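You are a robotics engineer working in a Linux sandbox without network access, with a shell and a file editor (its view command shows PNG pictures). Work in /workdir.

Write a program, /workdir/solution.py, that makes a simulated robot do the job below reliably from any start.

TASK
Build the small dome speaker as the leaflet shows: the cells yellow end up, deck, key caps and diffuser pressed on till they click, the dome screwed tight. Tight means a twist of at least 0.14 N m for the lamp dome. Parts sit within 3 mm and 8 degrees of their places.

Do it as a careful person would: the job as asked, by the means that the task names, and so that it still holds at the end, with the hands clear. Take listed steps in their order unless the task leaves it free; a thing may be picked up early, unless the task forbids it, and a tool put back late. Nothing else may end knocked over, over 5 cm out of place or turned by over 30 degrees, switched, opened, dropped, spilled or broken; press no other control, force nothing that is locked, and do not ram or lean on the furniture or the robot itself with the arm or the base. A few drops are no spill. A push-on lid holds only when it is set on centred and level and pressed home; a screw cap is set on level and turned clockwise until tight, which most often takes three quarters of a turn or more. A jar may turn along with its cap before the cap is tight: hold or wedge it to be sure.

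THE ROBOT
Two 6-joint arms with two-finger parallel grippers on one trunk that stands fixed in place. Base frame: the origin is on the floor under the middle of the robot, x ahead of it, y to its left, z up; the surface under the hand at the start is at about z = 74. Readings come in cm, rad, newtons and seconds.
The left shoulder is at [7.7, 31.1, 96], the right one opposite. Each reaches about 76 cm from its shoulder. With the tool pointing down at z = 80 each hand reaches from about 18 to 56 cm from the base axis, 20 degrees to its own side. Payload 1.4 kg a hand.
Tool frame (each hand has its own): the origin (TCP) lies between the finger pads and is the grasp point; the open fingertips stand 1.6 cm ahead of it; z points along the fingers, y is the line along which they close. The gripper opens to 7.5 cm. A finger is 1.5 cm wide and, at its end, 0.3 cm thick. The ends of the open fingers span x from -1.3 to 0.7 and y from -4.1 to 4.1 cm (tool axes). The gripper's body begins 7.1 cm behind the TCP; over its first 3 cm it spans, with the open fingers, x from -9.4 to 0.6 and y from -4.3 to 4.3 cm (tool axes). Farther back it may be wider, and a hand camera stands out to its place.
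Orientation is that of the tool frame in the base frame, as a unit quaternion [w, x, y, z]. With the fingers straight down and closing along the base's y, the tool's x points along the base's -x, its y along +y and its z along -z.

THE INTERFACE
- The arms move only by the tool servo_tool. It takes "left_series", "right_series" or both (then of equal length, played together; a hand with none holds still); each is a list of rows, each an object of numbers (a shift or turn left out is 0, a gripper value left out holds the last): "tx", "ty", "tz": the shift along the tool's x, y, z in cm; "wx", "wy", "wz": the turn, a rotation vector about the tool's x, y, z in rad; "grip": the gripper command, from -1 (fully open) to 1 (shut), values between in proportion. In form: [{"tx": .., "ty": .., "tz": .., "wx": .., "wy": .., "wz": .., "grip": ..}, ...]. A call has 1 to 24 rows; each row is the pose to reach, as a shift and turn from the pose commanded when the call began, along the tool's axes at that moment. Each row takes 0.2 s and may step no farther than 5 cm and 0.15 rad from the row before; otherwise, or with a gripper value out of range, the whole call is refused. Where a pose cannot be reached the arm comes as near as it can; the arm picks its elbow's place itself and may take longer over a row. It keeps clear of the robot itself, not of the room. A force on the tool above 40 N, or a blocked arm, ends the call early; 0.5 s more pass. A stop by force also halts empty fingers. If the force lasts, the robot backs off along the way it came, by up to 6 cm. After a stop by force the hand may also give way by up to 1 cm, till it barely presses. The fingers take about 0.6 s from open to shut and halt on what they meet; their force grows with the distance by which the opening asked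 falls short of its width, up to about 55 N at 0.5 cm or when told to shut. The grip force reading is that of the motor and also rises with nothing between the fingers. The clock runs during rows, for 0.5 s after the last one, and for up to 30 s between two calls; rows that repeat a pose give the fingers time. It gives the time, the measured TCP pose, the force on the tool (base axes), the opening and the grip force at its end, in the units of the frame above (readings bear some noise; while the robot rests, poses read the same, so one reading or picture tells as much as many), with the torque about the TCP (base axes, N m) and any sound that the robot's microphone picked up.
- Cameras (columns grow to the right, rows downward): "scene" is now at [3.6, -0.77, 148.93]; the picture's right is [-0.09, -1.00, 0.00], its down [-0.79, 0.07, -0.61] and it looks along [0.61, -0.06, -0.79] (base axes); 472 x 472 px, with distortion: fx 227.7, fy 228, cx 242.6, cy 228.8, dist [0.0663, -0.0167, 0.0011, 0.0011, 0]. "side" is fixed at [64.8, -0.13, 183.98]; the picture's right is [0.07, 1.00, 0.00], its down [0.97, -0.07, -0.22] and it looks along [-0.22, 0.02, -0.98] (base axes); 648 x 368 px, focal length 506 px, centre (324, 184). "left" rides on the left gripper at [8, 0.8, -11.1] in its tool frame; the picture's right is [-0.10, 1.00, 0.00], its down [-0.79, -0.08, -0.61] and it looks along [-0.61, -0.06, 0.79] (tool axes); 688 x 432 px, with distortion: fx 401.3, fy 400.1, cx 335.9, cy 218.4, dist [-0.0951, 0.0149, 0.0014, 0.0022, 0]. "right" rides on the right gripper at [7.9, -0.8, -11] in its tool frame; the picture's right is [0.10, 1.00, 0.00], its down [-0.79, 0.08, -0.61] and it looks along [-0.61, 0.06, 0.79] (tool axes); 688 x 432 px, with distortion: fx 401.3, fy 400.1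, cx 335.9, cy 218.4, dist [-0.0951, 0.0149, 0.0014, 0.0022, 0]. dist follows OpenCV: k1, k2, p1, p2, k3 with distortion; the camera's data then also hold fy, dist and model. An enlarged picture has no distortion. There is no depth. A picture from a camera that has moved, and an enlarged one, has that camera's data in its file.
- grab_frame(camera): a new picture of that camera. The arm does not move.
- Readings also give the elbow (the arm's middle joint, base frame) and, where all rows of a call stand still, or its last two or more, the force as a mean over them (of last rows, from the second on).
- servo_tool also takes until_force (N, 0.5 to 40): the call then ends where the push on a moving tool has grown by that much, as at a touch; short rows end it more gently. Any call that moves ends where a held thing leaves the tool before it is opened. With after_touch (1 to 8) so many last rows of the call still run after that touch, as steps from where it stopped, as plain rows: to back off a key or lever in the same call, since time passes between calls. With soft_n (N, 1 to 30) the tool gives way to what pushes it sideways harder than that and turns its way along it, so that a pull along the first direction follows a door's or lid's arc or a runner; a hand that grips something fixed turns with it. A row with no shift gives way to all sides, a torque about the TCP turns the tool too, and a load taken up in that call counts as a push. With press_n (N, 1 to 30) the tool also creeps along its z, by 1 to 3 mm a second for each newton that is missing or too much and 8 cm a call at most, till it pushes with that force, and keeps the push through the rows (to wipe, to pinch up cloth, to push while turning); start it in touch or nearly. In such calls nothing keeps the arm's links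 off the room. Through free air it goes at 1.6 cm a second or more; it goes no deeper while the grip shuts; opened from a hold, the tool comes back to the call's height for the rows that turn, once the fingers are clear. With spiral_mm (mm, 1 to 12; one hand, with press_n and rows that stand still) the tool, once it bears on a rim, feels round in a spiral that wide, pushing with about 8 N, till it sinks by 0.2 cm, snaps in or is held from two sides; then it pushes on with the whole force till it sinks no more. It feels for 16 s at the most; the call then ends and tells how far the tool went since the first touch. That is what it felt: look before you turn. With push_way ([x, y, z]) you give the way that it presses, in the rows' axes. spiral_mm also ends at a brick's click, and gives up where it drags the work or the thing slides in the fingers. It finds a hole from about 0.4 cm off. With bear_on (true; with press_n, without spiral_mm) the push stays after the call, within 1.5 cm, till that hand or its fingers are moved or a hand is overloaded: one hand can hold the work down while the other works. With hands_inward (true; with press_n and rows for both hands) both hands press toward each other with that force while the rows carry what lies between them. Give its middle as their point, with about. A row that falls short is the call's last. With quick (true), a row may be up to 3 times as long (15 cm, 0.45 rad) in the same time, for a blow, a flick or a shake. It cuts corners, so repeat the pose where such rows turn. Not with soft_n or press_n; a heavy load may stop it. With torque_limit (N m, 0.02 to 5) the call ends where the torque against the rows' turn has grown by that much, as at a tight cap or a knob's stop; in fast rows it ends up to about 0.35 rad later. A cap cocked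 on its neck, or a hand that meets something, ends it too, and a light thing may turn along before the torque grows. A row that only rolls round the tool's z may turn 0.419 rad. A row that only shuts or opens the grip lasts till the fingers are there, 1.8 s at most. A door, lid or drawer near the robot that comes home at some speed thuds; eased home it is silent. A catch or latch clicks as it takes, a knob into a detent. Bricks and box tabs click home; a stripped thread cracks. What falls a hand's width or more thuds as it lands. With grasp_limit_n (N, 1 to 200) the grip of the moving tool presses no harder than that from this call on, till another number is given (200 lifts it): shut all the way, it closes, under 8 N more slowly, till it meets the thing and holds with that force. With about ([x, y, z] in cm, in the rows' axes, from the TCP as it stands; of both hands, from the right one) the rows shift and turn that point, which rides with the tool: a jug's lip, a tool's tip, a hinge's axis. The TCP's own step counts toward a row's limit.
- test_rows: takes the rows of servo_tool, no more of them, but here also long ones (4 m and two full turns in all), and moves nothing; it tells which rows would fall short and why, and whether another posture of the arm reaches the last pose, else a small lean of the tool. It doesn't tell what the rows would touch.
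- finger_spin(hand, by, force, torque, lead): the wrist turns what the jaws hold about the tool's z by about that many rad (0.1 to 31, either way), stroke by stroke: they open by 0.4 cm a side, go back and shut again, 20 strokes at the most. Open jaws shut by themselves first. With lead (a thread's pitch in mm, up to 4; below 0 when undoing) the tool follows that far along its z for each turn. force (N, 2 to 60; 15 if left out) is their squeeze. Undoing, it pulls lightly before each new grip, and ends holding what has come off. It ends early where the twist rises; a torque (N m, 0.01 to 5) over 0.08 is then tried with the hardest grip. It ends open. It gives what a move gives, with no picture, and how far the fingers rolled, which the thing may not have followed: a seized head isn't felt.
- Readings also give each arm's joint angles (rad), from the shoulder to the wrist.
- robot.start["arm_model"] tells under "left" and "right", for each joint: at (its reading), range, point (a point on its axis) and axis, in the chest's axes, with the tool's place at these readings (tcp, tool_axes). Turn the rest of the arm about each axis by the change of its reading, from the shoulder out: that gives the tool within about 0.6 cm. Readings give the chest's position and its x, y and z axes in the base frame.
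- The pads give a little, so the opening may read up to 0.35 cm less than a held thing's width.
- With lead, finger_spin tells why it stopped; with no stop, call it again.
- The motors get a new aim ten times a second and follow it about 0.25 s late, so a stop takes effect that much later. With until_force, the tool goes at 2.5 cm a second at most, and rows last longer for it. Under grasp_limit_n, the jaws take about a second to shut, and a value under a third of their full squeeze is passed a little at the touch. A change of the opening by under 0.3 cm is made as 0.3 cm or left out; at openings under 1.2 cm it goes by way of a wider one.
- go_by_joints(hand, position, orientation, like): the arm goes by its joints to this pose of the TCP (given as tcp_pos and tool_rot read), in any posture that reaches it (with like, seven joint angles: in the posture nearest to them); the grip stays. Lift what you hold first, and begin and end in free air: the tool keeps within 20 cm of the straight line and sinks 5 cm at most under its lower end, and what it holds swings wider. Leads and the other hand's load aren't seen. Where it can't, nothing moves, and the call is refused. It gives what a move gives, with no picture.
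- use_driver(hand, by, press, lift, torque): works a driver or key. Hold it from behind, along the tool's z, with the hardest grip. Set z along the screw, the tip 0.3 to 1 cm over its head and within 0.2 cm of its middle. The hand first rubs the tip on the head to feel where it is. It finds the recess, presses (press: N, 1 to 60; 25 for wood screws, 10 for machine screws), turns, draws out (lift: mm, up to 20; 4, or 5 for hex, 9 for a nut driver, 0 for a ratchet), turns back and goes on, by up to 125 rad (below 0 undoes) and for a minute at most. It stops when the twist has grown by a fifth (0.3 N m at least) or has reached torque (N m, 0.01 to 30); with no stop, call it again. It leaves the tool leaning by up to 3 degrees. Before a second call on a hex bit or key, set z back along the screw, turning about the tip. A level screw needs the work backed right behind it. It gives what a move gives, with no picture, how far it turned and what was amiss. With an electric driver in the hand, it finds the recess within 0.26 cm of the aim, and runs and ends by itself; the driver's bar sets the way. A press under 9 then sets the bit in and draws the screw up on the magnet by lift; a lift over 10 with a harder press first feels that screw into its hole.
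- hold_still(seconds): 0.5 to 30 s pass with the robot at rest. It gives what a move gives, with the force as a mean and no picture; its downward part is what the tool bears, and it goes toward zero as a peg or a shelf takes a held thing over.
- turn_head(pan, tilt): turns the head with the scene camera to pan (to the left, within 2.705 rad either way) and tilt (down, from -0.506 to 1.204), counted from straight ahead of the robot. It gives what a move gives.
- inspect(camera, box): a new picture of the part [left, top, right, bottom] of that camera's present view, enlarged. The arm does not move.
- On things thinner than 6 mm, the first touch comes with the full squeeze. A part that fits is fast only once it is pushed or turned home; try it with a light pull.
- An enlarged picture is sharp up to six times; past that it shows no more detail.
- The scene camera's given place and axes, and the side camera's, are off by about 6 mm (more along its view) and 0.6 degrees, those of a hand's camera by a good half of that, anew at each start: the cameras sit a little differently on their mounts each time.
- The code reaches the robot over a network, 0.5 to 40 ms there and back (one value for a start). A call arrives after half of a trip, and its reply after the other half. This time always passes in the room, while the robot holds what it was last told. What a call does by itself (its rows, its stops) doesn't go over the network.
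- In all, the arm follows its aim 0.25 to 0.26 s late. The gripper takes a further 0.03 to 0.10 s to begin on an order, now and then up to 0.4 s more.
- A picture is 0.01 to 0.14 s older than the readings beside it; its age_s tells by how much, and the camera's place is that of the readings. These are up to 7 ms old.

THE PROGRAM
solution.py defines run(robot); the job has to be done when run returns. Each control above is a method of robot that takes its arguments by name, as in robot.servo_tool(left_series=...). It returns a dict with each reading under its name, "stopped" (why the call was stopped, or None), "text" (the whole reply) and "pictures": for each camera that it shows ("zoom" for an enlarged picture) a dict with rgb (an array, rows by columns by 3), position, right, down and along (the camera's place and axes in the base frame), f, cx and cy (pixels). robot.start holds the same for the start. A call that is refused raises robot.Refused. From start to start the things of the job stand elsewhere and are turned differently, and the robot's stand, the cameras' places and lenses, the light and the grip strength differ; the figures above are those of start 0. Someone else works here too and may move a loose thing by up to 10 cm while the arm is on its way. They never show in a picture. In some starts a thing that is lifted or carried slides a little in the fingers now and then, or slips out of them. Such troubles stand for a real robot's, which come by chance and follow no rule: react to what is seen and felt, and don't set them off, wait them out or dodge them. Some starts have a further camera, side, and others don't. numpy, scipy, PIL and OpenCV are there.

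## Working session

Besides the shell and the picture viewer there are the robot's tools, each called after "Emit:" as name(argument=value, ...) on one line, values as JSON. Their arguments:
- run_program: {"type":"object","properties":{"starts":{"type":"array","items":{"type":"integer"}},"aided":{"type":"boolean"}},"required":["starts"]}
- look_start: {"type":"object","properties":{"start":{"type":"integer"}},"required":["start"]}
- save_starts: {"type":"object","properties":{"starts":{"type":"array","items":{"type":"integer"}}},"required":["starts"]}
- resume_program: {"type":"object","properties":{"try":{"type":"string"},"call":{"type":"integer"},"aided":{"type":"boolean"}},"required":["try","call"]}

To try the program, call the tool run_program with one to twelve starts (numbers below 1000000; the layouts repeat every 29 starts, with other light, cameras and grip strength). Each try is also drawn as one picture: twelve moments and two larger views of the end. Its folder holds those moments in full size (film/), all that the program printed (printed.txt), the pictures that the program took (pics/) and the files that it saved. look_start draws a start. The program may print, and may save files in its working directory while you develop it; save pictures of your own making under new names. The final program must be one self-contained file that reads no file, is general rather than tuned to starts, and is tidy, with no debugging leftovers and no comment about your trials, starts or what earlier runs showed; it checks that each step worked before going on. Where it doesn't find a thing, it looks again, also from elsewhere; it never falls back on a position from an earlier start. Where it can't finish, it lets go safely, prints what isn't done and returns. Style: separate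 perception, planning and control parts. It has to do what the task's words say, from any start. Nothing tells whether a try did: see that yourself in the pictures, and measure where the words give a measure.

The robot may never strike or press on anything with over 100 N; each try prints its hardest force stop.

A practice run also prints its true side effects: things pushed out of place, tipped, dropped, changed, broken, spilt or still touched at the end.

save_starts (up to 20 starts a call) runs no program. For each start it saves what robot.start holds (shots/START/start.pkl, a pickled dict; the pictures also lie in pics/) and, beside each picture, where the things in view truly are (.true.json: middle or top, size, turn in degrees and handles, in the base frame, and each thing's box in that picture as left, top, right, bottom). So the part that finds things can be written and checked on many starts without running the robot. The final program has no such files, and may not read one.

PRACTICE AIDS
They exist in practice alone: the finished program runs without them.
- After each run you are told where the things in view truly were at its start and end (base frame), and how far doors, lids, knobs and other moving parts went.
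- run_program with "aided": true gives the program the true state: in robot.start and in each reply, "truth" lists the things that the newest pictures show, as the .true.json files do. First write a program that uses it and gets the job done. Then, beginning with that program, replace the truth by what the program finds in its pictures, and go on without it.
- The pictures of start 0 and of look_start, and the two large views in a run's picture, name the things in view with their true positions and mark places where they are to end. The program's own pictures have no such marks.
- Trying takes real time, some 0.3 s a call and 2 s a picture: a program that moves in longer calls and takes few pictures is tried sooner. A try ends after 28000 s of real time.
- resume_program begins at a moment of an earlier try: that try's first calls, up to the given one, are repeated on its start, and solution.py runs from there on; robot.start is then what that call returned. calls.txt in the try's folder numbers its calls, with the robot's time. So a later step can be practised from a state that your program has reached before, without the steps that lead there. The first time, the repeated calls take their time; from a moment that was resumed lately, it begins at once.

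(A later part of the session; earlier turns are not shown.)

```bash
cd /workdir; sed -n 95,190p src/25_world.py; cat src/00_head.py
```

```text
        self.camera = Node(belief, self, inverse(self.reading) @ self.lens.frame,
                           variances(0.3, 0.3, 0.5, 0.006, 0.006, 0.006))
        self.fingers, self.has_seen_fingers = Node(belief, self), False

    def _tool_reading(self, reply):
        w, x, y, z = reply[self.side + "_tool_rot"]
        return pose(reply[self.side + "_tcp_pos"], Rotation.from_quat([x, y, z, w]).as_matrix())

    def take(self, reply):
        self.gap, self.gripping = reply[self.side + "_finger_gap"], reply[self.side + "_gripper_force"] > 5
        self.torque = np.array(reply[self.side + "_torque"])
        self.move_to(self._tool_reading(reply), np.array(reply[self.side + "_joint angles"])[Kinematics.JOINTS])

    def move_to(self, reading, guess):
        joints = self.kinematics.solve(reading, guess)
        joints = guess if joints is None else joints
        step = difference(self.reading, reading)
        travel = max(np.linalg.norm(step[:3]) + 15 * np.linalg.norm(step[3:]) - 0.05, 0.0)
        self.belief.renew(self, self.WOBBLE, np.exp(-travel / 12))
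        self.slack = float(np.clip(self.slack + (joints[0] - self.joints[0]) / self.PLAY, -1, 1))
        self.reading, self.joints = reading, joints

    def unsettle(self):
        """Allows for the joints' offsets having been misjudged."""
        self.belief.loosen((self, "joints"), variances(0.002, 0.002, 0.002, 0.004, 0.004, 0.004, 0))

    def offsets(self):
        """True joint angles less those that are read."""
        errors = self.belief[self, "joints"]
        return errors[:6] - np.eye(6)[0] * self.slack * (self.PLAY + errors[6])

    def pose(self):
        return nudged(self.kinematics.forward(self.joints + self.offsets())[0], self.belief[self])

    def keys(self):
        return [self, (self, "joints")]

    def joints_for(self, tool, guess=None):
        """The joint readings at which the tool truly has this pose, or None."""
        joints = self.kinematics.solve(nudged(tool, -self.belief[self]), guess)
        return None if joints is None else joints - self.offsets()


class Part(Node):
    """One part. Its parent is the table, a hand or the foot; without one it has not been found."""

    def __init__(self, belief, design):
        super().__init__(belief)
        self.design, self.name, self.shape = design, design.name, design.shape
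        self.done = False
        self.has_fallen = False     # and has not been seen standing since
        self.lean = 0.0             # in which it has last rested: none, a quarter or half a turn
        self.last_pose = None       # in which a hand has last seen or held it
        self.false_leads = []       # places where it was taken to be and was not
        self.misses = []            # the headings of the grips that have failed on it
        self.beyond = []            # the hands that have failed to reach it

    def whole(self):
        """What moves when the part is pushed: the part itself, or the foot once it has been fitted."""
        return self.parent if self.done and isinstance(self.parent, Part) else self

    def is_known(self):
        return self.parent is not None and (not isinstance(self.parent, Part) or self.parent.is_known())

    def is_astray(self):
        """Whether the part lies on the speaker without having been fitted."""
        return isinstance(self.parent, Part) and not self.done

    def lose(self):
        if isinstance(self.parent, Hand):
            self.has_fallen, self.last_pose = True, self.pose()
        self.whole().parent = None

    def plausibility(self, place):
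        """A weight for a pose in which the part seems to show, from how near that is to where it last was."""
        middle, last = apply(place, (0, 0, self.shape.height / 2)), self.last_pose
        weight = 0.7 ** sum(np.hypot(*(middle - lead)[:2]) < 2.5 for lead in self.false_leads) * (middle[0] < 69)
        if last is None:
            return weight
        return weight * (0.94 + 0.06 * place[:3, 2] @ last[:3, 2]) / (1 + np.hypot(*(place - last)[:2, 3]) / 150)

    def rests(self):
        """The poses in which the part may rest on the origin of the table top or on a tray, each with a doubt."""
        ways = [(yaw_of(self.pose()), 0.0)]
        if self.has_fallen:
            ways += [(turn * DEG, 12 * DEG) for turn in range(0, 360, 60) if self.shape.radius > 2]
            ways += [(turn * DEG, QUARTER) for turn in range(0, 360, 30) if self.design.topples > 0]
            ways += [(0.0, np.pi)] * (self.design.topples > 1)
        return [(self.shape.resting((0, 0, TRAY_FLOOR / 2), heading, lean), self.tilt_doubt(lean))
                for heading, lean in ways]

    def perches(self, yaw):
        """Like rests, for a part that has fallen on its seat and may have caught on the way."""
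        tilted = product(np.arange(0, 360, 30) * DEG, np.array([30, 60, 90]) * DEG) if self.design.topples else ()
        return ([(upright(0, 0, share * self.design.entry, yaw), 0.1) for share in (0, 0.5, 1)]
                + [(self.shape.resting((0, 0, 0.4), heading, lean), 0.2) for heading, lean in tilted])
"""Builds the small dome speaker of the leaflet with two arms.

The file has five parts: geometry helpers, the shapes of the parts, perception,
motion planning and arm control, and the assembly itself.
Lengths are in cm, angles in rad, poses are 4 x 4 matrices.
"""
from copy import copy
from dataclasses import dataclass, replace
from functools import lru_cache
from itertools import product

import cv2
import numpy as np
from scipy.spatial import ConvexHull
from scipy.spatial.distance import cdist
from scipy.spatial.transform import Rotation

DEG, QUARTER = np.pi / 180, np.pi / 2


# ======================================================================
# Geometry helpers
# ======================================================================

def rot(vector):
    return cv2.Rodrigues(np.array(vector, float))[0]


def rotvec(matrix):
    skew = 0.5 * np.array([matrix[2, 1] - matrix[1, 2], matrix[0, 2] - matrix[2, 0], matrix[1, 0] - matrix[0, 1]])
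    sine, cosine = np.sqrt(skew @ skew), 0.5 * (matrix[0, 0] + matrix[1, 1] + matrix[2, 2] - 1)
    if cosine < -0.9:
        return Rotation.from_matrix(matrix).as_rotvec()
    return skew * np.arctan2(sine, cosine) / max(sine, 1e-12)


def pose(position=(0, 0, 0), rotation=None):
    out = np.eye(4)
    out[:3, 3] = position
    if rotation is not None:
        out[:3, :3] = rotation
    return out


def upright(x, y, z, yaw=0.0):
    return pose((x, y, z), rot((0, 0, yaw)))


def inverse(frame):
    return pose(-frame[:3, :3].T @ frame[:3, 3], frame[:3, :3].T)


def apply(frame, points):
    return np.asarray(points, float) @ frame[:3, :3].T + frame[:3, 3]


def shifted(frame, shift):
    """The frame moved along the axes of its parent."""
    return pose(frame[:3, 3] + shift, frame[:3, :3])


def nudged(frame, step):
    """The frame shifted (step[:3]) and turned (step[3:]) along its own axes."""
    return frame @ pose(step[:3], rot(step[3:]))


def turned_about(frame, point, angle):
    """The frame turned counterclockwise about the vertical through a point."""
    return upright(*point, angle) @ shifted(frame, -point)


def difference(frame, other):
    """The step that nudges frame into other."""
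    between = inverse(frame) @ other
    return np.r_[between[:3, 3], rotvec(between[:3, :3])]


def unit(vectors):
    vectors = np.asarray(vectors, float)
    return vectors / (np.linalg.norm(vectors, axis=-1, keepdims=True) + 1e-12)


def wrap(angle):
    return (angle + np.pi) % (2 * np.pi) - np.pi


def yaw_of(frame):
    return float(np.arctan2(frame[1, 0] - frame[0, 1], frame[0, 0] + frame[1, 1]))


def heading_of(frame):
    """The direction square to a frame's y axis, seen from above; leaning about that axis does not change it."""
    return float(np.arctan2(-frame[0, 1], frame[1, 1]))


def lean_of(frame):
    return float(np.arccos(np.clip(frame[2, 2], -1, 1)))


def turn_between(a, b):
    """The shortest rotation that takes direction a to direction b."""
    a, b = unit(a), unit(b)
    axis = np.cross(a, b)
    return rot(unit(axis) * np.arctan2(np.linalg.norm(axis), a @ b))


def variances(*sigmas):
    return np.diag(np.square(sigmas, dtype=float))


def spread_about(frame, pivot, sigmas):
    """Covariance along a frame's own axes of shifts along, and turns about a pivot in, its parent's axes."""
    back = frame[:3, :3].T
    carry = np.block([[back, back @ np.cross(np.eye(3), frame[:3, 3] - pivot).T], [np.zeros((3, 3)), back]])
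    return carry @ variances(*sigmas) @ carry.T
```

```bash
cd /workdir; cat src/30_plan.py
```

```text
# ======================================================================
# Planning
# ======================================================================

FAR_EDGE = 73.0     # the hands stay short of the leaflet and of what stands behind the trays
TRAYS = 33.0        # ahead of this the gripper's body keeps over the rims of the trays
PLATE = 17.0, 87.5  # the front and the top of the plate that the arms stand on
SAG = 1.2           # how far below its way a moving hand may hang
STRAY = 15.0        # the radius that is kept clear around the place from which the speaker has gone
TAKE_SPARE, LEAVE_SPARE = 0.6, 0.35     # between each open jaw and the part


@lru_cache(maxsize=64)
def hand_balls(gap):
    """The gripper, its wrist and its camera as balls (x, y, z, radius) in the tool's frame."""
    balls = []
    for z in (1.55, 1.2, 0.8, 0.3, -0.3, -1.1, -1.9, -2.7, -3.5, -4.3, -5.0, -6.0, -6.9):
        front, inner, outer = (np.interp(-z, -FINGER[:, 0], FINGER[:, i]) for i in (1, 2, 3))
        for x in np.linspace(front, FINGER_BACK, 2 + int((FINGER_BACK - front) / 0.5)):
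            balls += [(x, side * (gap / 2 + y), z, 0.0) for side in (-1, 1)
                      for y in np.linspace(max(inner, 0), outer, 2 + int((outer - inner) / 1.2))]
    balls += [(x, y, -8.4, 1.6) for x in np.linspace(-8.4, -0.4, 6) for y in np.linspace(-3.6, 3.6, 6)]
    balls += [(-4.4, 0, z, 4.2) for z in (-12, -16, -20, -24)]
    balls += [(4 * np.cos(a) - 4.4, 4 * np.sin(a), -16.6, 3.3) for a in np.arange(0, 360, 45) * DEG]
    balls += [(8.6, y, -12.2, 3.0) for y in (-0.8, 0.8)] + [(3.5, 0, -13, 2.0)]
    return np.array(balls)


def part_balls(part):
    """Points on the rims of a part, in its own frame."""
    balls = []
    for x, y, _, radius, bottom, top in part.design.solids:
        angles = np.linspace(0, 2 * np.pi, 6 + int(6 * radius), endpoint=False)
        for z in np.linspace(bottom, top, 2 + int((top - bottom) / 2)):
            balls += [(x + radius * np.cos(a), y + radius * np.sin(a), z, 0.0) for a in angles]
    return np.array(balls)


def moved_balls(frame, balls):
    return np.c_[apply(frame, balls[:, :3]), balls[:, 3]]


class Room:
    """The free space around one hand."""

    def __init__(self, world, hand, without=None):
        things = [(part.pose(), part.design.solids) for part in world.known(but=[without]) if part.parent is not hand]
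        if world.foot.done and not world.foot.is_known():
            things.append((world.table.pose() @ world.foot.local(), [(0, 0, 0, STRAY, 0, world.speaker().shape.height)]))
        self.things = [(place, inverse(place), np.array(solids, float).T) for place, solids in things]
        self.table = world.level()
        other, = (each for each in world.hands.values() if each is not hand)
        elbow, wrist = other.kinematics.forward(other.joints)[2][2:4]
        gripper = hand_balls(other.gap)
        gripper = np.r_[gripper[gripper[:, 3] > 0], gripper[gripper[:, 3] == 0][::12] + (0, 0, 0, 0.7)]
        forearm = np.c_[np.linspace(elbow, wrist, 7), np.full(7, 5.0)]
        self.other_arm = np.r_[moved_balls(other.pose(), gripper), forearm]

    def clearance(self, balls, floor):
        """How far some balls keep from everything, a plane at floor over the table included."""
        points, radii = balls[:, :3], balls[:, 3]
        floors = np.where((radii > 0) & (points[:, 0] > TRAYS), TRAY_RIM + 1, floor)
        least = (points[:, 2] - 1.3 * radii - floors).min() - self.table
        low, high = points[:, :2].min(0), points[:, :2].max(0)
        for place, back, (x, y, inner, outer, bottom, top) in self.things:
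            if np.maximum(low - place[:2, 3], place[:2, 3] - high).max() < outer.max() + 6:
                local = apply(back, points)
                ring = np.hypot(local[:, :1] - x, local[:, 1:2] - y)
                side = np.maximum(np.where(inner > 0, inner - ring, -np.inf), ring - outer)
                over = np.maximum(bottom - local[:, 2:], local[:, 2:] - top)
                distance = np.hypot(np.maximum(side, 0), np.maximum(over, 0)) + np.minimum(np.maximum(side, over), 0)
                least = min(least, (distance.min(1) - radii).min())
        coarse = np.r_[balls[radii > 0], balls[::10]]
        apart = cdist(coarse[:, :3], self.other_arm[:, :3]) - coarse[:, 3:] - self.other_arm[:, 3]
        off_plate = np.hypot(*np.maximum(points[:, ::2] - PLATE, 0).T) - radii
        return min(least, apart.min() - 2.0, off_plate.min(), FAR_EDGE - (points[:, 0] + radii).max())


def is_folded(hand, tool):
    """Whether the hand's camera would come close to its own shoulder."""
    return np.hypot(*(apply(tool, (8.6, 0, -12.2))[:2] - hand.kinematics.base)) < 10.0


def strain(hand, tool):
    """A cost for the arm's posture at a pose of its tool; infinite where it cannot get there."""
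    joints = hand.joints_for(tool)
    if joints is None:
        return np.inf
    spare = np.minimum(joints - hand.kinematics.limits[:, 0], hand.kinematics.limits[:, 1] - joints)
    _, _, elbow, _, swing, roll = joints
    if spare.min() < 0.04 or elbow < 0.32 or is_folded(hand, tool):
        return np.inf
    near_limits = 2 * (np.maximum(0, 1 - spare / 0.4) ** 2).sum()
    return float(near_limits + 18 * max(0.0, 0.85 - elbow) ** 2 + (swing - QUARTER) ** 2 + 0.12 * roll ** 2)


def grip_pose(design, heading, tilt, side):
    """The tool's pose in a standing part's frame when it holds the part."""
    rotation = hand_rotation(heading, tilt)
    spot = {"foot": (side * POST_X, 0, 0), "grille": 4.55 * side * rotation[:, 1]}.get(design.name, (0, 0, 0))
    pad = FINGERTIP + (0.5 * np.sin(tilt) - 0.1, 0, 0)
    height = design.grip_height + max((FINGER_BACK - pad[0]) * np.sin(tilt), 0)
    return pose(np.array(spot) + (0, 0, height) - rotation @ pad, rotation)


def standing_grips(design):
    """The grips on a standing part, each with a cost."""
    sides = (-1, 1) if design.name in ("foot", "grille") else (1,)
    headings, tilts = np.arange(0, 360, 90 if design.name == "board" else 10) * DEG, np.arange(0, 45, 4) * DEG
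    return [(grip_pose(design, heading, tilt, side), 6 * (tilt - 0.07) ** 2)
            for side, heading, tilt in product(sides, headings, tilts)]


def fallen_grips(part, quarters, tilts):
    """Grips on the middle of a fallen part, each with a cost: across it at even quarter turns, else on its ends."""
    place, half = part.pose(), min(part.shape.radius, part.shape.height / 2)
    grips = []
    for quarter, tilt in product(quarters, np.array(tilts) * DEG):
        rotation = hand_rotation(heading_of(place) + quarter * QUARTER, tilt)
        past = np.clip((half - 0.25 - FINGER_BACK * abs(np.sin(tilt))) / np.cos(tilt), 0, 0.7)
        grip = inverse(place) @ pose(part.middle() - rotation @ (FINGERTIP - (0, 0, past)), rotation)
        if part.width(grip) < FULL_GAP - 2 * TAKE_SPARE:
            # What has rolled against a rim leaves room for the fingers only at its ends.
            grips.append((grip, 2 * tilt ** 2 + (quarter % 2 == 0)))
    return grips


def opening(width, spare):
    return float(np.clip(width + 2 * spare, 1.4, FULL_GAP))


@dataclass
class Transfer:
    """How a part gets to a goal: the tool's pose on the part, and the part's pose in the end."""

    grip: np.ndarray
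    goal: np.ndarray


def plan_transfer(world, hand, part, goals, grips=None):
    """The best way for a hand to take a part and set it at a goal, or None. Goals and grips come with costs."""
    start, headroom, known = part.pose(), world.headroom(part), {}
    taking, leaving = (Room(world, hand), TAKE_SPARE), (Room(world, hand, without=part), LEAVE_SPARE)

    def cost_at(tool, width, lift, room, spare):
        key = spare, width, (tool.round(2) + 0.0).tobytes()
        if key not in known:
            known[key] = strain(hand, tool)
            if np.isfinite(known[key]):
                clearance = room.clearance(moved_balls(tool, hand_balls(opening(width, spare))), 0.0)
                known[key] += 4 * max(0.0, 1 - clearance / 0.6) ** 2 if clearance > 0.1 else np.inf
            if np.isfinite(known[key]):
                known[key] += 0.3 * strain(hand, shifted(tool, (0, 0, lift + 3.0)))
        return known[key]

    takes = []
    for grip, cost in grips or standing_grips(part.design):
        tool = start @ grip
        alike = np.cos(heading_of(tool) - np.array(part.misses))
        cost += 3 * (abs(alike) > 0.85).sum() + (alike > 0.85).sum() + 30 * tool[2, 1] ** 2
        takes.append((cost + cost_at(tool, part.width(grip), part.depth(tool), *taking), grip))
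    best, least = None, np.inf
    for take_cost, grip in sorted(takes, key=lambda take: take[0])[:60]:
        for goal, goal_cost in goals:
            if take_cost + goal_cost < least:
                cost = take_cost + goal_cost + cost_at(goal @ grip, part.width(grip), headroom, *leaving)
                if cost < least:
                    best, least = Transfer(grip, goal), cost
    return best


def has_room(world, part, spot):
    return all(np.hypot(*(other.middle() - spot)[:2]) > other.shape.radius + part.shape.radius + 4
               for other in world.known(but=[part]))


def sites(world):
    """Goals for the foot, where both hands reach it well and its cups face the robot."""
    spot = min(product((32, 29), (0, -4, 4, -8, 8), [world.level()]),
               key=lambda each: (not has_room(world, world.foot, each), np.hypot(each[0] - 32, each[1])))
    return [(upright(*spot, (turn - 80) * DEG), (turn / 40) ** 2) for turn in range(-170, 181, 10)]


def seats(world, part):
    """Goals for a part on the speaker."""
    turns = (0,) if part.design.keyed else range(0, 360, 10)
    return [(world.seat(part) @ upright(0, 0, 0, turn * DEG), 0.0) for turn in turns]


def free_spots(world, hand, part, lean):
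    """Goals on the bare table between the robot and the trays, where a part has room.

    A part that does not stand yet points square to the arm, since the hand tilts best that way.
    """
    side = np.sign(hand.kinematics.base[1])
    spots = [(x, side * y, world.level()) for x in (29, 26) for y in (20, 26, 14, 32)]
    spots = [spot for spot in spots if has_room(world, part, spot)][:3]
    return [(part.shape.resting(spot, hand.kinematics.bearing(spot) + turn, lean),
             rank + 5 * abs(np.cos(turn)) * (lean > 1)) for rank, spot in enumerate(spots)
            for turn in np.arange(0, 360, 30) * DEG]


def plan_clearing(world, hand, part):
    """How a hand takes a fallen part from above and lays it on a free spot, or None."""
    grips = fallen_grips(part, range(4), range(-10, 31, 5))
    return plan_transfer(world, hand, part, free_spots(world, hand, part, part.lean), grips)


def plan_righting(world, hand, part):
    """How a hand tips a fallen part a quarter turn toward standing, or so far that it drops the rest; or None."""
    tipping = np.arctan2(2 * part.shape.radius, part.shape.height)
    goals = [(goal, cost + 5 * share) for share in (0, 0.2, 0.4, 0.6)
             for goal, cost in free_spots(world, hand, part, part.lean - QUARTER + share * tipping)]
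    grips = fallen_grips(part, (0, 2), (*range(-39, -24, 3), *range(27, 49, 3)))
    return plan_transfer(world, hand, part, goals, grips)


def plan_spot(world, hand, part):
    """Where a hand can set down the part that it holds in the way that it has rested, or None."""
    room, balls = Room(world, hand), hand_balls(opening(part.width(), LEAVE_SPARE))
    grip, goals = inverse(part.local()), free_spots(world, hand, part, part.lean)
    for place, _ in sorted(goals, key=lambda goal: goal[1] + strain(hand, goal[0] @ grip)):
        if room.clearance(moved_balls(place @ grip, balls), 0.0) > -0.2:
            return place
    return None


def plan_stroke(world, hand, part):
    """The upright grip from which a hand can turn a part farthest clockwise, and that angle."""
    room, balls, step = Room(world, hand, without=part), hand_balls(FULL_GAP), 5 * DEG
    best, free = (None, 0.0), 0
    for heading in np.arange(-2 * np.pi, 2 * np.pi, step):
        grip = grip_pose(part.design, heading, 0.0, 1)
        tool = part.pose() @ grip
        is_free = strain(hand, tool) < 1.2 and room.clearance(moved_balls(tool, balls), 0.0) > 0.3
        free = free + 1 if is_free else 0
        if (free - 1) * step > best[1]:
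            best = grip, (free - 1) * step
    return best


def view_pose(point, rotation, distance, angle=22 * DEG):
    """A pose of the tool from which its camera sees a point clear of the fingers."""
    return pose(point - rotation @ (8 - distance * np.sin(angle), 0, distance * np.cos(angle) - 11), rotation)


def plan_view(world, hand, point, distance, turn, tilt):
    """A free pose from which a hand's camera sees a point, or None.

    The hand is tilted by about tilt, and turned by about turn from the way that its arm points.
    """
    room, balls, heading = Room(world, hand), hand_balls(FULL_GAP), hand.kinematics.bearing(point) + turn
    options = [(abs(swing) / 20 + abs(lean) / 10 + back / 4, swing, lean, back) for swing in range(-120, 121, 20)
               for lean in (-20, -10, 0, 10, 20, 30) for back in (0, 3, 6, 10)]
    for _, swing, lean, back in sorted(options):
        tool = view_pose(point, hand_rotation(heading + swing * DEG, tilt + lean * DEG), distance + back)
        if strain(hand, tool) < 4 and room.clearance(moved_balls(tool, balls), TRAY_RIM) > 2:
            return tool
    return None


def interpolate(hand, start, goal, stride):
    """Tool poses and joint readings on an arc about the arm's base; None if out of reach."""
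    first, last = hand.joints_for(start), hand.joints_for(goal)
    if first is None or last is None:
        return None
    length = max(np.linalg.norm((goal - start)[:3, 3]), 32 * np.linalg.norm(difference(start, goal)[3:]),
                 28 * np.abs(last - first).max())
    path, base = [], hand.kinematics.base
    low, high = hand.kinematics.limits.T
    low, high = np.minimum(low, first - 0.03), np.maximum(high, first + 0.03)
    ends = np.array([(np.hypot(*(end[:2, 3] - base)), hand.kinematics.bearing(end[:3, 3]), end[2, 3])
                     for end in (start, goal)])
    for share in np.linspace(0, 1, 2 + int(length / stride))[1:]:
        blend = first + share * (last - first) + hand.offsets()
        radius, bearing, z = ends[0] + share * (ends[1] - ends[0])
        tool = pose((base[0] + radius * np.cos(bearing), base[1] + radius * np.sin(bearing), z),
                    hand.kinematics.forward(blend)[0][:3, :3])
        joints = hand.joints_for(tool, blend)
        if joints is None or (joints < low).any() or (joints > high).any():
            return None
        path.append((tool, joints))
    return path


def plan_route(world, hand, goal, gap):
    """The lowest free way for a hand and its load: up, across and down. Returns its corners, or None."""
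    start, room = hand.pose(), Room(world, hand)
    load = world.held_by(hand)
    balls = np.concatenate([hand_balls(hand.gap), hand_balls(gap)[::3]]
                           + ([moved_balls(load.local(), part_balls(load))] if load else []))

    def clearance(tool, sag=0.0):
        return room.clearance(moved_balls(shifted(tool, (0, 0, -sag)), balls), TRAY_RIM - 0.5)

    def is_free(first, last, margin, sag=0.0):
        path = interpolate(hand, first, last, 1.2)
        return path is not None and all(clearance(tool, sag) >= margin for tool, _ in path[::2] + path[1::2])

    def corners_over(end, sag):
        margin, inward = min(1.0, clearance(end) - 0.2), np.r_[unit(hand.kinematics.base - end[:2, 3]), 0]
        for height in (0, 1.5, 3, 5, 7.5, 10, 13, 17):
            for pull in (0, 3, 6):
                corner = shifted(end, pull * inward + (0, 0, height))
                if np.isfinite(strain(hand, corner)) or not height + pull:
                    if clearance(corner, sag) >= 1.0 and is_free(end, corner, margin):
                        yield height + pull, corner
                    break

    for sag in (SAG, SAG / 2):
        pairs = [(a + b, up, down) for (a, up), (b, down) in product(corners_over(start, sag), corners_over(goal, sag))]
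        for _, up, down in sorted(pairs, key=lambda pair: pair[0]):
            if is_free(up, down, 1.0, sag):
                return [up, down, goal]
    return None
```

```bash
cd /workdir; cat src/40_control.py src/16_specs.py; cat dev/tail.py; cat dev/res.py
```

```text
# ======================================================================
# Control
# ======================================================================

class Trouble(Exception):
    """A step has not worked."""


class Arm:
    """Moves one soft arm. The poses given to it are true poses of its tool."""

    ROW = ("tx", "ty", "tz", "wx", "wy", "wz")
    STIFFNESS = 100.0 * np.array([70, 70, 66, 12, 10, 10])      # N cm for a rad of each joint
    FRICTION_LAG = 0.35                                         # how far the tool trails its command

    def __init__(self, world, side):
        self.world, self.hand = world, world.hands[side]
        self.command = self.hand.reading
        self.heard = ""

    def play(self, commands, grip=None, **options):
        """Runs through some commanded poses; tells whether the arm went to the end."""
        poses, last = [], self.command
        for command in commands:
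            step = difference(last, command)
            count = 1 + int(max(np.linalg.norm(step[:3]) / 4.5, np.linalg.norm(step[3:]) / 0.12))
            poses += [nudged(last, step * (i + 1) / count) for i in range(count)]
            last = command
        for first in range(0, len(poses), 16):
            batch = poses[first:first + 16]
            rows = [dict(zip(self.ROW, difference(self.command, each).tolist())) for each in batch]
            if grip is not None:
                rows = [row | {"grip": grip} for row in rows]
            try:
                reply = self.world.robot.servo_tool(**{self.hand.side + "_series": rows}, **options)
            except self.world.robot.Refused as refusal:
                raise Trouble(f"a move was refused: {refusal}") from refusal
            self.world.take(reply)
            self.heard += reply["text"]
            cut_short = reply["stopped"] or "out of reach" in reply["text"] or "leant on" in reply["text"]
            self.command = self.hand.reading if cut_short else batch[-1]
            if cut_short:
                return False
        return True

    # ---- the gripper

    def set_gap(self, gap):
        self.play([self.command], grip=float(np.clip(1 - 2 * gap / FULL_GAP, -1, 1)))

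    def clamp(self, force):
        self.play([self.command], grip=1.0, grasp_limit_n=force)

    # ---- free motion

    def travel(self, goal, gap=None):
        """Goes to a pose around whatever is in the way, and sets the jaws to a gap."""
        corners = plan_route(self.world, self.hand, goal, gap or self.hand.gap)
        if corners is None:
            raise Trouble(f"the {self.hand.side} hand has no free way")
        start = self.hand.pose()
        for corner, stride in zip(corners, (2.0, 3.0, 1.5)):
            if np.abs(corner - start).max() > 1e-6:
                path = interpolate(self.hand, start, corner, stride)
                commands = [self.hand.kinematics.forward(joints)[0] for _, joints in path]
                if not self.play(commands):
                    raise Trouble(f"the {self.hand.side} hand was stopped on its way")
                self.command = nudged(self.command, 0.4 * difference(self.command, self.hand.reading))
            if gap and abs(gap - self.hand.gap) > 0.25:
                self.set_gap(gap)
            start = corner
        self.come_to_rest()

    def come_to_rest(self):
        """Waits till the arm stands still, since a picture is a little older than its readings."""
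        for _ in range(4):
            before = self.hand.joints
            self.play([self.command])
            if np.abs(self.hand.joints - before).max() < 0.003:
                break

    def move_toward(self, tool, rows=1):
        """Moves the command by as much as the tool lies from a pose."""
        joints = self.hand.joints_for(tool, self.hand.joints)
        if joints is None:
            raise Trouble(f"the {self.hand.side} hand cannot reach")
        # A stretched arm needs long joint moves for short ways, and overshoots if they are hurried.
        rows = max(rows, int(np.abs(joints - self.hand.joints).max() / 0.025))
        wanted, reading = self.hand.kinematics.forward(joints)[0], self.hand.reading
        goal = pose(self.command[:3, 3] + (wanted - reading)[:3, 3],
                    wanted[:3, :3] @ reading[:3, :3].T @ self.command[:3, :3])
        step = difference(self.command, goal)
        if not self.play([nudged(self.command, step * (i + 1) / rows) for i in range(rows)]):
            raise Trouble(f"the {self.hand.side} hand was stopped")

    def rise(self, height):
        """Goes straight up, slowly."""
        self.move_toward(shifted(self.hand.pose(), (0, 0, height + 2 * self.FRICTION_LAG)), 2 + int(height / 0.8))

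    # ---- motion close to things

    def steer(self, goal, point):
        """Brings a point of the tool right over where it lies at the goal, without going down."""
        for _ in range(5):
            miss = apply(goal, point) - apply(self.hand.pose(), point)
            if np.hypot(*miss[:2]) < 0.15 and np.linalg.norm(difference(self.hand.pose(), goal)[3:]) < 1.5 * DEG:
                break
            self.move_toward(shifted(goal, (0, 0, -miss[2])), 1 + int(np.hypot(*miss[:2])))

    def lower(self, goal, point, height, step=0.25, gain=0.6):
        """Steers a point of the tool down to a height over where it lies at the goal.

        Ends early where something holds the tool up. Returns the height that is left over the goal.
        """
        lost, allowance = 0.0, 0.7 + 2 * self.FRICTION_LAG
        while True:
            now = self.hand.pose()
            spot = apply(now, point)
            miss = apply(goal, point) - spot
            left = -miss[2] - height
            if left < 0.06 or lost > allowance and (self.hand.reading - self.command)[2, 3] > 0.8:
                return -miss[2]
            drop = float(np.clip(left, 0.12, max(step, 0.4 * left) if lost < 0.3 else step))
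            turn = rot(gain * rotvec(goal[:3, :3] @ now[:3, :3].T))
            self.move_toward(pose(spot + (*gain * miss[:2], -drop), turn @ now[:3, :3]) @ pose(-point),
                             1 + int(drop / 0.5))
            sunk = spot[2] - apply(self.hand.pose(), point)[2]
            lost = max(0.0, lost + drop - sunk)
            if sunk > 0.6 * drop and allowance > 0.7:
                lost, allowance = 0.0, 0.7

    def _bearing(self, joints, point, force):
        """The command that makes a point of the tool push straight down while the joints stay as they are."""
        tool, jacobian, _ = self.hand.kinematics.forward(joints + self.hand.offsets())
        push = np.array([0, 0, -force])
        yielding = jacobian.T @ np.r_[push, np.cross(tool[:3, :3] @ point, push)] / self.STIFFNESS
        return self.hand.kinematics.forward(joints + yielding)[0]

    def ease(self):
        """Takes the push off whatever the tool bears on."""
        sunk = self.hand.reading[2, 3] - self.command[2, 3]
        self.play([nudged(self.command, share * difference(self.command, self.hand.reading))
                   for share in np.linspace(0, 1, 2 + int(max(sunk, 0) / 1.5))[1:]])

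    def press(self, point, forces, done):
        """Pushes a point of the tool straight down with growing force till done() says so."""
        joints, trim = self.hand.joints, inverse(self.hand.reading) @ self.command
        for force in forces:
            if done():
                break
            step = difference(self.command, self._bearing(joints, point, force) @ trim)
            if not self.play([nudged(self.command, share * step) for share in (0.5, 1, 1)]):
                break
        self.ease()
        return done()

    def twist(self, axis, sweep, push, torque):
        """Turns the tool clockwise about the vertical through a point, pushing down, till it meets a torque.

        Returns the torque that it met at the end.
        """
        tool = self.hand.pose()
        point = apply(inverse(tool), axis)

        def go_through(*angles):
            joints = [self.hand.joints_for(turned_about(tool, axis, -each), self.hand.joints) for each in angles]
            return all(each is not None for each in joints) and self.play([self._bearing(each, point, push)
                                                                           for each in joints])

        angle, felt, moving = 0.0, [0.0] * 3, go_through(0, 0, 0)
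        while moving and angle < sweep and np.mean(felt) < torque:
            step = min(float(np.clip(0.7 * (torque - felt[-1]), 0.03, 0.2)), 0.03 + angle, 0.01 + sweep - angle)
            moving = go_through(angle + step / 2, angle + step)
            angle, felt = angle + step, felt[1:] + [self.hand.torque[2]]
        self.ease()
        return float(np.mean(felt))


# A finger in the tool's frame, from its tip up: z, x of its slanted edge, and how far its inner
# and outer faces lie beyond the opening. Its straight edge is at x = FINGER_BACK.
FINGER = np.array([(1.55, -0.5, -0.04, 0.26), (-1.1, -2.92, 0.04, 0.72), (-3.5, -5.12, 0.2, 1.72),
                   (-5.0, -7.2, 0.3, 2.7), (-6.9, -9.4, 0.3, 2.9)])
FINGERTIP, FINGER_BACK, FULL_GAP = np.array([0, 0, 1.55]), 0.6, 7.5


def fingers_shape(gap):
    shape = Shape()
    for side in (-1, 1):
        for level in range(len(FINGER) - 1):
            corners = [(x, side * (gap / 2 + y), z) for z, front, inner, outer in FINGER[level:level + 2]
                       for x, y in ((FINGER_BACK, inner), (FINGER_BACK, outer), (front, outer), (front, inner))]
            edges = [(i, i + 4) for i in range(4)] * (level < 2) + [(i, (i + 1) % 4) for i in range(4)] * (level < 1)
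            shape.block(corners, "finger", edges)
    return shape


@dataclass
class Design:
    """What is known of a part beforehand, in its own frame."""

    name: str
    shape: Shape
    solids: list            # x, y, inner radius, outer radius, bottom, top
    width: float            # between the jaws
    grip_height: float      # of the fingertips
    seat: tuple = (0, 0, 0)  # in the foot's frame
    entry: float = 0.0      # how far over its seat it meets what guides it
    keyed: bool = False     # its heading matters
    clicks: bool = False
    proud: float = 0.0      # how far over its seat it rests before it is pressed or screwed home
    topples: int = 0        # by how many quarter turns a fall may leave it from standing


def designs():
    """The parts in the leaflet's order."""
    board_top = SHOULDER + 0.16
    deck_top = DECK_SEAT + DECK_FLOOR
    foot = [(0, 0, 0, 4.7, 0, FOOT_FLOOR)]
    for side in (-1, 1):
        foot += [(side * POST_X, 0, 0, 0.58, 0, SHOULDER), (side * POST_X, 0, 0, 0.29, 0, POST_TOP),
                 (side * CUP_X, CUP_Y, 0, 1.29, 0, CUP_TOP)]
    deck = [(0, 0, 0, 4.7, 0, DECK_FLOOR), (0, 0, 2.1, 2.45, 0, 2.1), (0, 0, 0, 0.29, 0, 1.87)]
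    deck += [(side * STEM_X, STEM_Y, 0, 0.2, 0, 1.56) for side in (-1, 1)]
    return [
        Design("foot", foot_shape(), foot, 0.58, 8.0, keyed=True),
        *[Design("cell", cell_shape(), [(0, 0, 0, 0.88, 0, 3.45)], 1.75, 2.0,
                 (side * CUP_X, CUP_Y, FOOT_FLOOR), CUP_TOP - FOOT_FLOOR, topples=2) for side in (-1, 1)],
        Design("board", board_shape(), [(0, 0, 0, 4, 0, 0.2), (0, 0, 0, 0.95, 0, 1.5)], 2.0, 0.5,
               (0, 0, SHOULDER), POST_TOP - SHOULDER, keyed=True),
        *[Design("spacer", spacer_shape(), [(0, 0, 0, 0.645, 0, 1.6)], 1.29, 0.45,
                 (side * POST_X, 0, board_top), POST_TOP - board_top, topples=1) for side in (-1, 1)],
        Design("driver", driver_shape(), [(0, 0, 0, 4, 0, 0.3), (0, 0, 0, 1.69, 0, 1.95)], 3.38, 1.05,
               (0, 0, board_top + 1.6), POST_TOP - board_top - 1.6, keyed=True),
        Design("grille", grille_shape(), [(0, 0, 4.4, 4.7, 0, 9)], 0.42, 7.3,
               (0, 0, FOOT_LEDGE), FOOT_FLOOR - FOOT_LEDGE),
        Design("deck", deck_shape(), deck, 4.9, 1.25, (0, 0, DECK_SEAT), POST_TOP - DECK_SEAT,
               keyed=True, clicks=True, proud=0.1),
        *[Design(colour + " key cap", cap_shape(colour), [(0, 0, 0, 0.6, 0, 1.1)], 1.19, 0.3,
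                 (side * STEM_X, STEM_Y, deck_top), 0.65, clicks=True, proud=0.1, topples=2)
          for side, colour in ((-1, "red"), (1, "yellow"))],
        Design("diffuser", diffuser_shape(), [(0, 0, 0, 1.1, 0, 3.8)], 2.2, 1.4, (0, 0, deck_top - 0.08), 1.0,
               clicks=True, proud=0.2, topples=1),
        Design("dome", dome_shape(), [(0, 0, 0, 2.83, 0, 5.2), (0, 0, 0, 2.3, 0, 6.4)], 5.64, 2.1,
               (0, 0, deck_top), 1.1, proud=0.6, topples=1),
    ]


# ---------------- development hooks ----------------
import pickle, time, traceback, os
np.set_printoptions(precision=2, suppress=True, linewidth=200)
NAMES={'speaker foot':'foot','battery cell':'cell','circuit board':'board','spacer sleeve':'spacer','speaker driver':'driver','grille sleeve':'grille','lamp deck':'deck','power key cap':'red key cap','light key cap':'yellow key cap','light diffuser':'diffuser','lamp dome':'dome'}
class DBG: calls=0; truth=[]; pics=0; t0=time.time(); clock=0; last=None; world=None; overlay={}; all=[]; verbose=True
def say(*a):
    with open('log.txt','a') as f: print('[%d %.0fs]'%(DBG.calls,DBG.clock),*a,file=f)
def _ti(s,*a):
    Exception.__init__(s,*a); say('TROUBLE',*a); print(DBG.calls,*a)
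Trouble.__init__=_ti
_SU=Belief.surprise
def _su(s,*a):
    r=_SU(s,*a)
    for m in DBG.all[::-1]+[DBG.last]:
        if m.frame is a[2]: m.surprise=r; break
    return r
Belief.surprise=_su
class Spy:
    def __init__(s,robot): s._r=robot; s.start=robot.start; s.Refused=robot.Refused
    def __getattr__(s,n):
        f=getattr(s._r,n)
        def g(**k):
            r=f(**k); DBG.calls+=1; DBG.clock=r.get('clock',DBG.clock)
            if n in('inspect','grab_frame'): DBG.truth=r.get('truth',[]); DBG.pics+=1
            else:
                extra=[l for l in r['text'].split('\n') if l.strip() and not l.startswith(('clock','left_','right_','chest','head pan','left joints','right joints','stops so far'))]
                if extra: say('TEXT',n,' | '.join(extra)[:300])
            return r
        return g
def _truth_of(part):
    ts=[t for t in DBG.truth if NAMES.get(t['name'])==part.name]
    if not ts: return None
    return min(ts,key=lambda t:np.linalg.norm(np.array(t['centre'])-part.middle()))
_M=Match.__init__
def _mi(s,*a,**k): _M(s,*a,**k); s.guess=a[2]; DBG.last=s; DBG.all.append(s)
Match.__init__=_mi
def _draw(view,m,ok):
    key=id(view)
    if key not in DBG.overlay:
        DBG.overlay={key:(view,DBG.calls,(255*(view.rgb/255.)**0.6).astype(np.uint8))}|dict(list(DBG.overlay.items())[:2])
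    _,n,im=DBG.overlay[key]
    o=Outline(view,m.shape,m.frame,m.others)
    if o.count:
        for p in o.place(m.frame)[0]: cv2.circle(im,tuple(np.round(p*16).astype(int)),12,(0,255,0) if ok else (255,0,0),-1,cv2.LINE_AA,4)
    cv2.imwrite('ov_%04d_%d.jpg'%(n,view.serial),im[::-1,::-1,::-1],[1,88])
_V=View.__init__
def _vi(s,p): _V(s,p); s.serial=DBG.pics
View.__init__=_vi
_S=World.sight
_HT=Hand.take
def _htake(s,reply): _HT(s,reply); s.force=np.array(reply[s.side+'_ft_force'])
Hand.take=_htake
def _side(camera): return camera.parent.side[0] if camera.parent else 'h'
def _sight(s,camera,view,part,*a,**k):
    guess=s.belief.predict(camera,part)[0]; DBG.all=[]; r=_S(s,camera,view,part,*a,**k); ok=r>0
    ms=[m for m in DBG.all if hasattr(m,'surprise')] or DBG.all; m=ms[-1]
    if r==0: return r
    t=_truth_of(part); d=difference(guess,m.frame)
    say('  sight p%d'%view.serial,_side(camera),part.name,('OK2' if len(DBG.all)==2 or len(ms)==2 else 'OK') if ok else 'NO','sc %.2f n %.0f col %.2f sur %s'%(m.score,m.samples,m.colour_score(),'/'.join('%.0f'%getattr(x,'surprise',-1) for x in ms)),'d',d[:3],(d[3:]/DEG).round(1),
        *(('err',part.middle()-t['centre'],'yaw %.1f'%(wrap(yaw_of(part.pose())-t['yaw']*DEG)/DEG) if part.design.keyed else '','lean %.1f/%s'%(lean_of(part.pose())/DEG,t['tilt'])) if t else ()))
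    _draw(view,m,ok); return r
World.sight=_sight
_F=World.sight_fingers
def _sf(s,camera,view,owner):
    ok=_F(s,camera,view,owner); m=DBG.last; d=difference(m.guess,m.frame)
    if m.samples: say('  fingers p%d'%view.serial,_side(camera),owner.side[0],'OK' if ok else 'NO','sc %.2f n %.0f sur %.0f'%(m.score,m.samples,getattr(m,'surprise',-1)),'d',d[:3],(d[3:]/DEG).round(1)); _draw(view,m,ok)
    return ok
World.sight_fingers=_sf
def _wrap(cls,name,show):
    f=getattr(cls,name)
    def g(s,*a,**k):
        r=f(s,*a,**k); show(s,r,*a,**k); return r
    setattr(cls,name,g)
def _ht(tool): return '%s h%.0f t%.0f'%(tool[:3,3],np.degrees(np.arctan2(-tool[0,1],tool[1,1])),np.degrees(np.arcsin(-tool[2,0])))
_wrap(World,'find',lambda s,r,part,*a,**k: say('find',part.name,r,part.middle(),'%.0f'%(yaw_of(part.pose())/DEG),part.pose()[:3,2],[(t['centre'],t['tilt']) for t in DBG.truth if NAMES.get(t['name'])==part.name] if part.has_fallen else ''))
_wrap(Arm,'travel',lambda s,r,goal,*a,**k: say('travel',s.hand.side[0],_ht(goal),'miss',(s.hand.pose()-goal)[:3,3],'gap',s.hand.gap))
_wrap(Arm,'lower',lambda s,r,goal,point,height,*a,**k: say('lower',s.hand.side[0],'to %.2f left %.2f'%(height,r),'miss',apply(s.hand.pose(),point)-apply(goal,point),difference(goal,s.hand.pose())[3:]/DEG,'F',s.hand.force))
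_wrap(World,'look_at_fingers',lambda s,r,h: say('mount',h.side,h.has_seen_fingers,'%.2f'%DBG.last.score,s.belief[h.camera][:3]))
_wrap(Arm,'clamp',lambda s,r,*a,**k: say('clamp gap',s.hand.gap))
_wrap(Arm,'twist',lambda s,r,axis,sweep,push,*a: say('twist %.2f sweep %.0f push'%(r,sweep/DEG),push))
def _step(name):
    f=getattr(Assembly,name)
    def g(s,part):
        say('STEP',name,part.name); f(s,part)
        say('DONE',part.name,difference(pose(part.design.seat),part.local()),[(t['name'],t['centre'],t['yaw']) for t in DBG.truth if NAMES.get(t['name']) in (part.name,'foot','deck')])
    setattr(Assembly,name,g)
for n in ('bring_foot','fit','tighten'): _step(n)
_P=Arm.play
def _play(s,commands,*a,**k):
    r=_P(s,commands,*a,**k)
    with open('steps.txt','a') as f: print(DBG.calls,s.hand.side[0],len(commands),'read',s.hand.reading[:3,3],'lag',(s.hand.reading-s.command)[:3,3],difference(s.command,s.hand.reading)[3:]/DEG,'F',s.hand.force,'T',s.hand.torque,'gap',s.hand.gap,file=f)
    return r
Arm.play=_play
_run=run
def run(robot):
    try: _run(Spy(robot))
    except Exception: say('EXC',traceback.format_exc()); print('EXC',traceback.format_exc()[-300:])
    say('end; pictures',DBG.pics,'cpu %.0f'%time.process_time(),'real %.0f'%(time.time()-DBG.t0))
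_wrap(World,'find_on_speaker',lambda s,r,part,view,camera: (say('onspeaker p%d'%view.serial,part.name,r,'merit %.2f'%max(m.merit() for m in DBG.all if m.view is view),part.middle(),part.pose()[:3,2],'local',difference(pose(part.design.seat),part.local())[:3],[(t['centre'],t['tilt']) for t in DBG.truth if NAMES.get(t['name'])==part.name]),pickle.dump((view.serial,part.name,camera.pose(),s.seat(part),[(o.name,o.pose()) for o in s.known(but=[part])]),open('onsp_%d.pkl'%view.serial,'wb'))))
import sys,glob,re
for f in sorted(glob.glob(sys.argv[1]+'/log.txt')):
    seg=[]
    for l in open(f):
        seg.append(l.rstrip())
        if 'RESULT' in l:
            if ' OK' not in l:
                print('==',f.split('/')[1],l.strip())
                tr=[re.sub(r'.*TROUBLE (the )?','',x) for x in seg if 'TROUBLE' in x]
                print('   ',[x for x in seg if 'FAULT' in x][:1],'|'.join(t[-22:] for t in tr))
                fd=[x for x in seg if ' find ' in x]
                for x in fd[:3]: print('   ',x[:170])
            seg=[]
```

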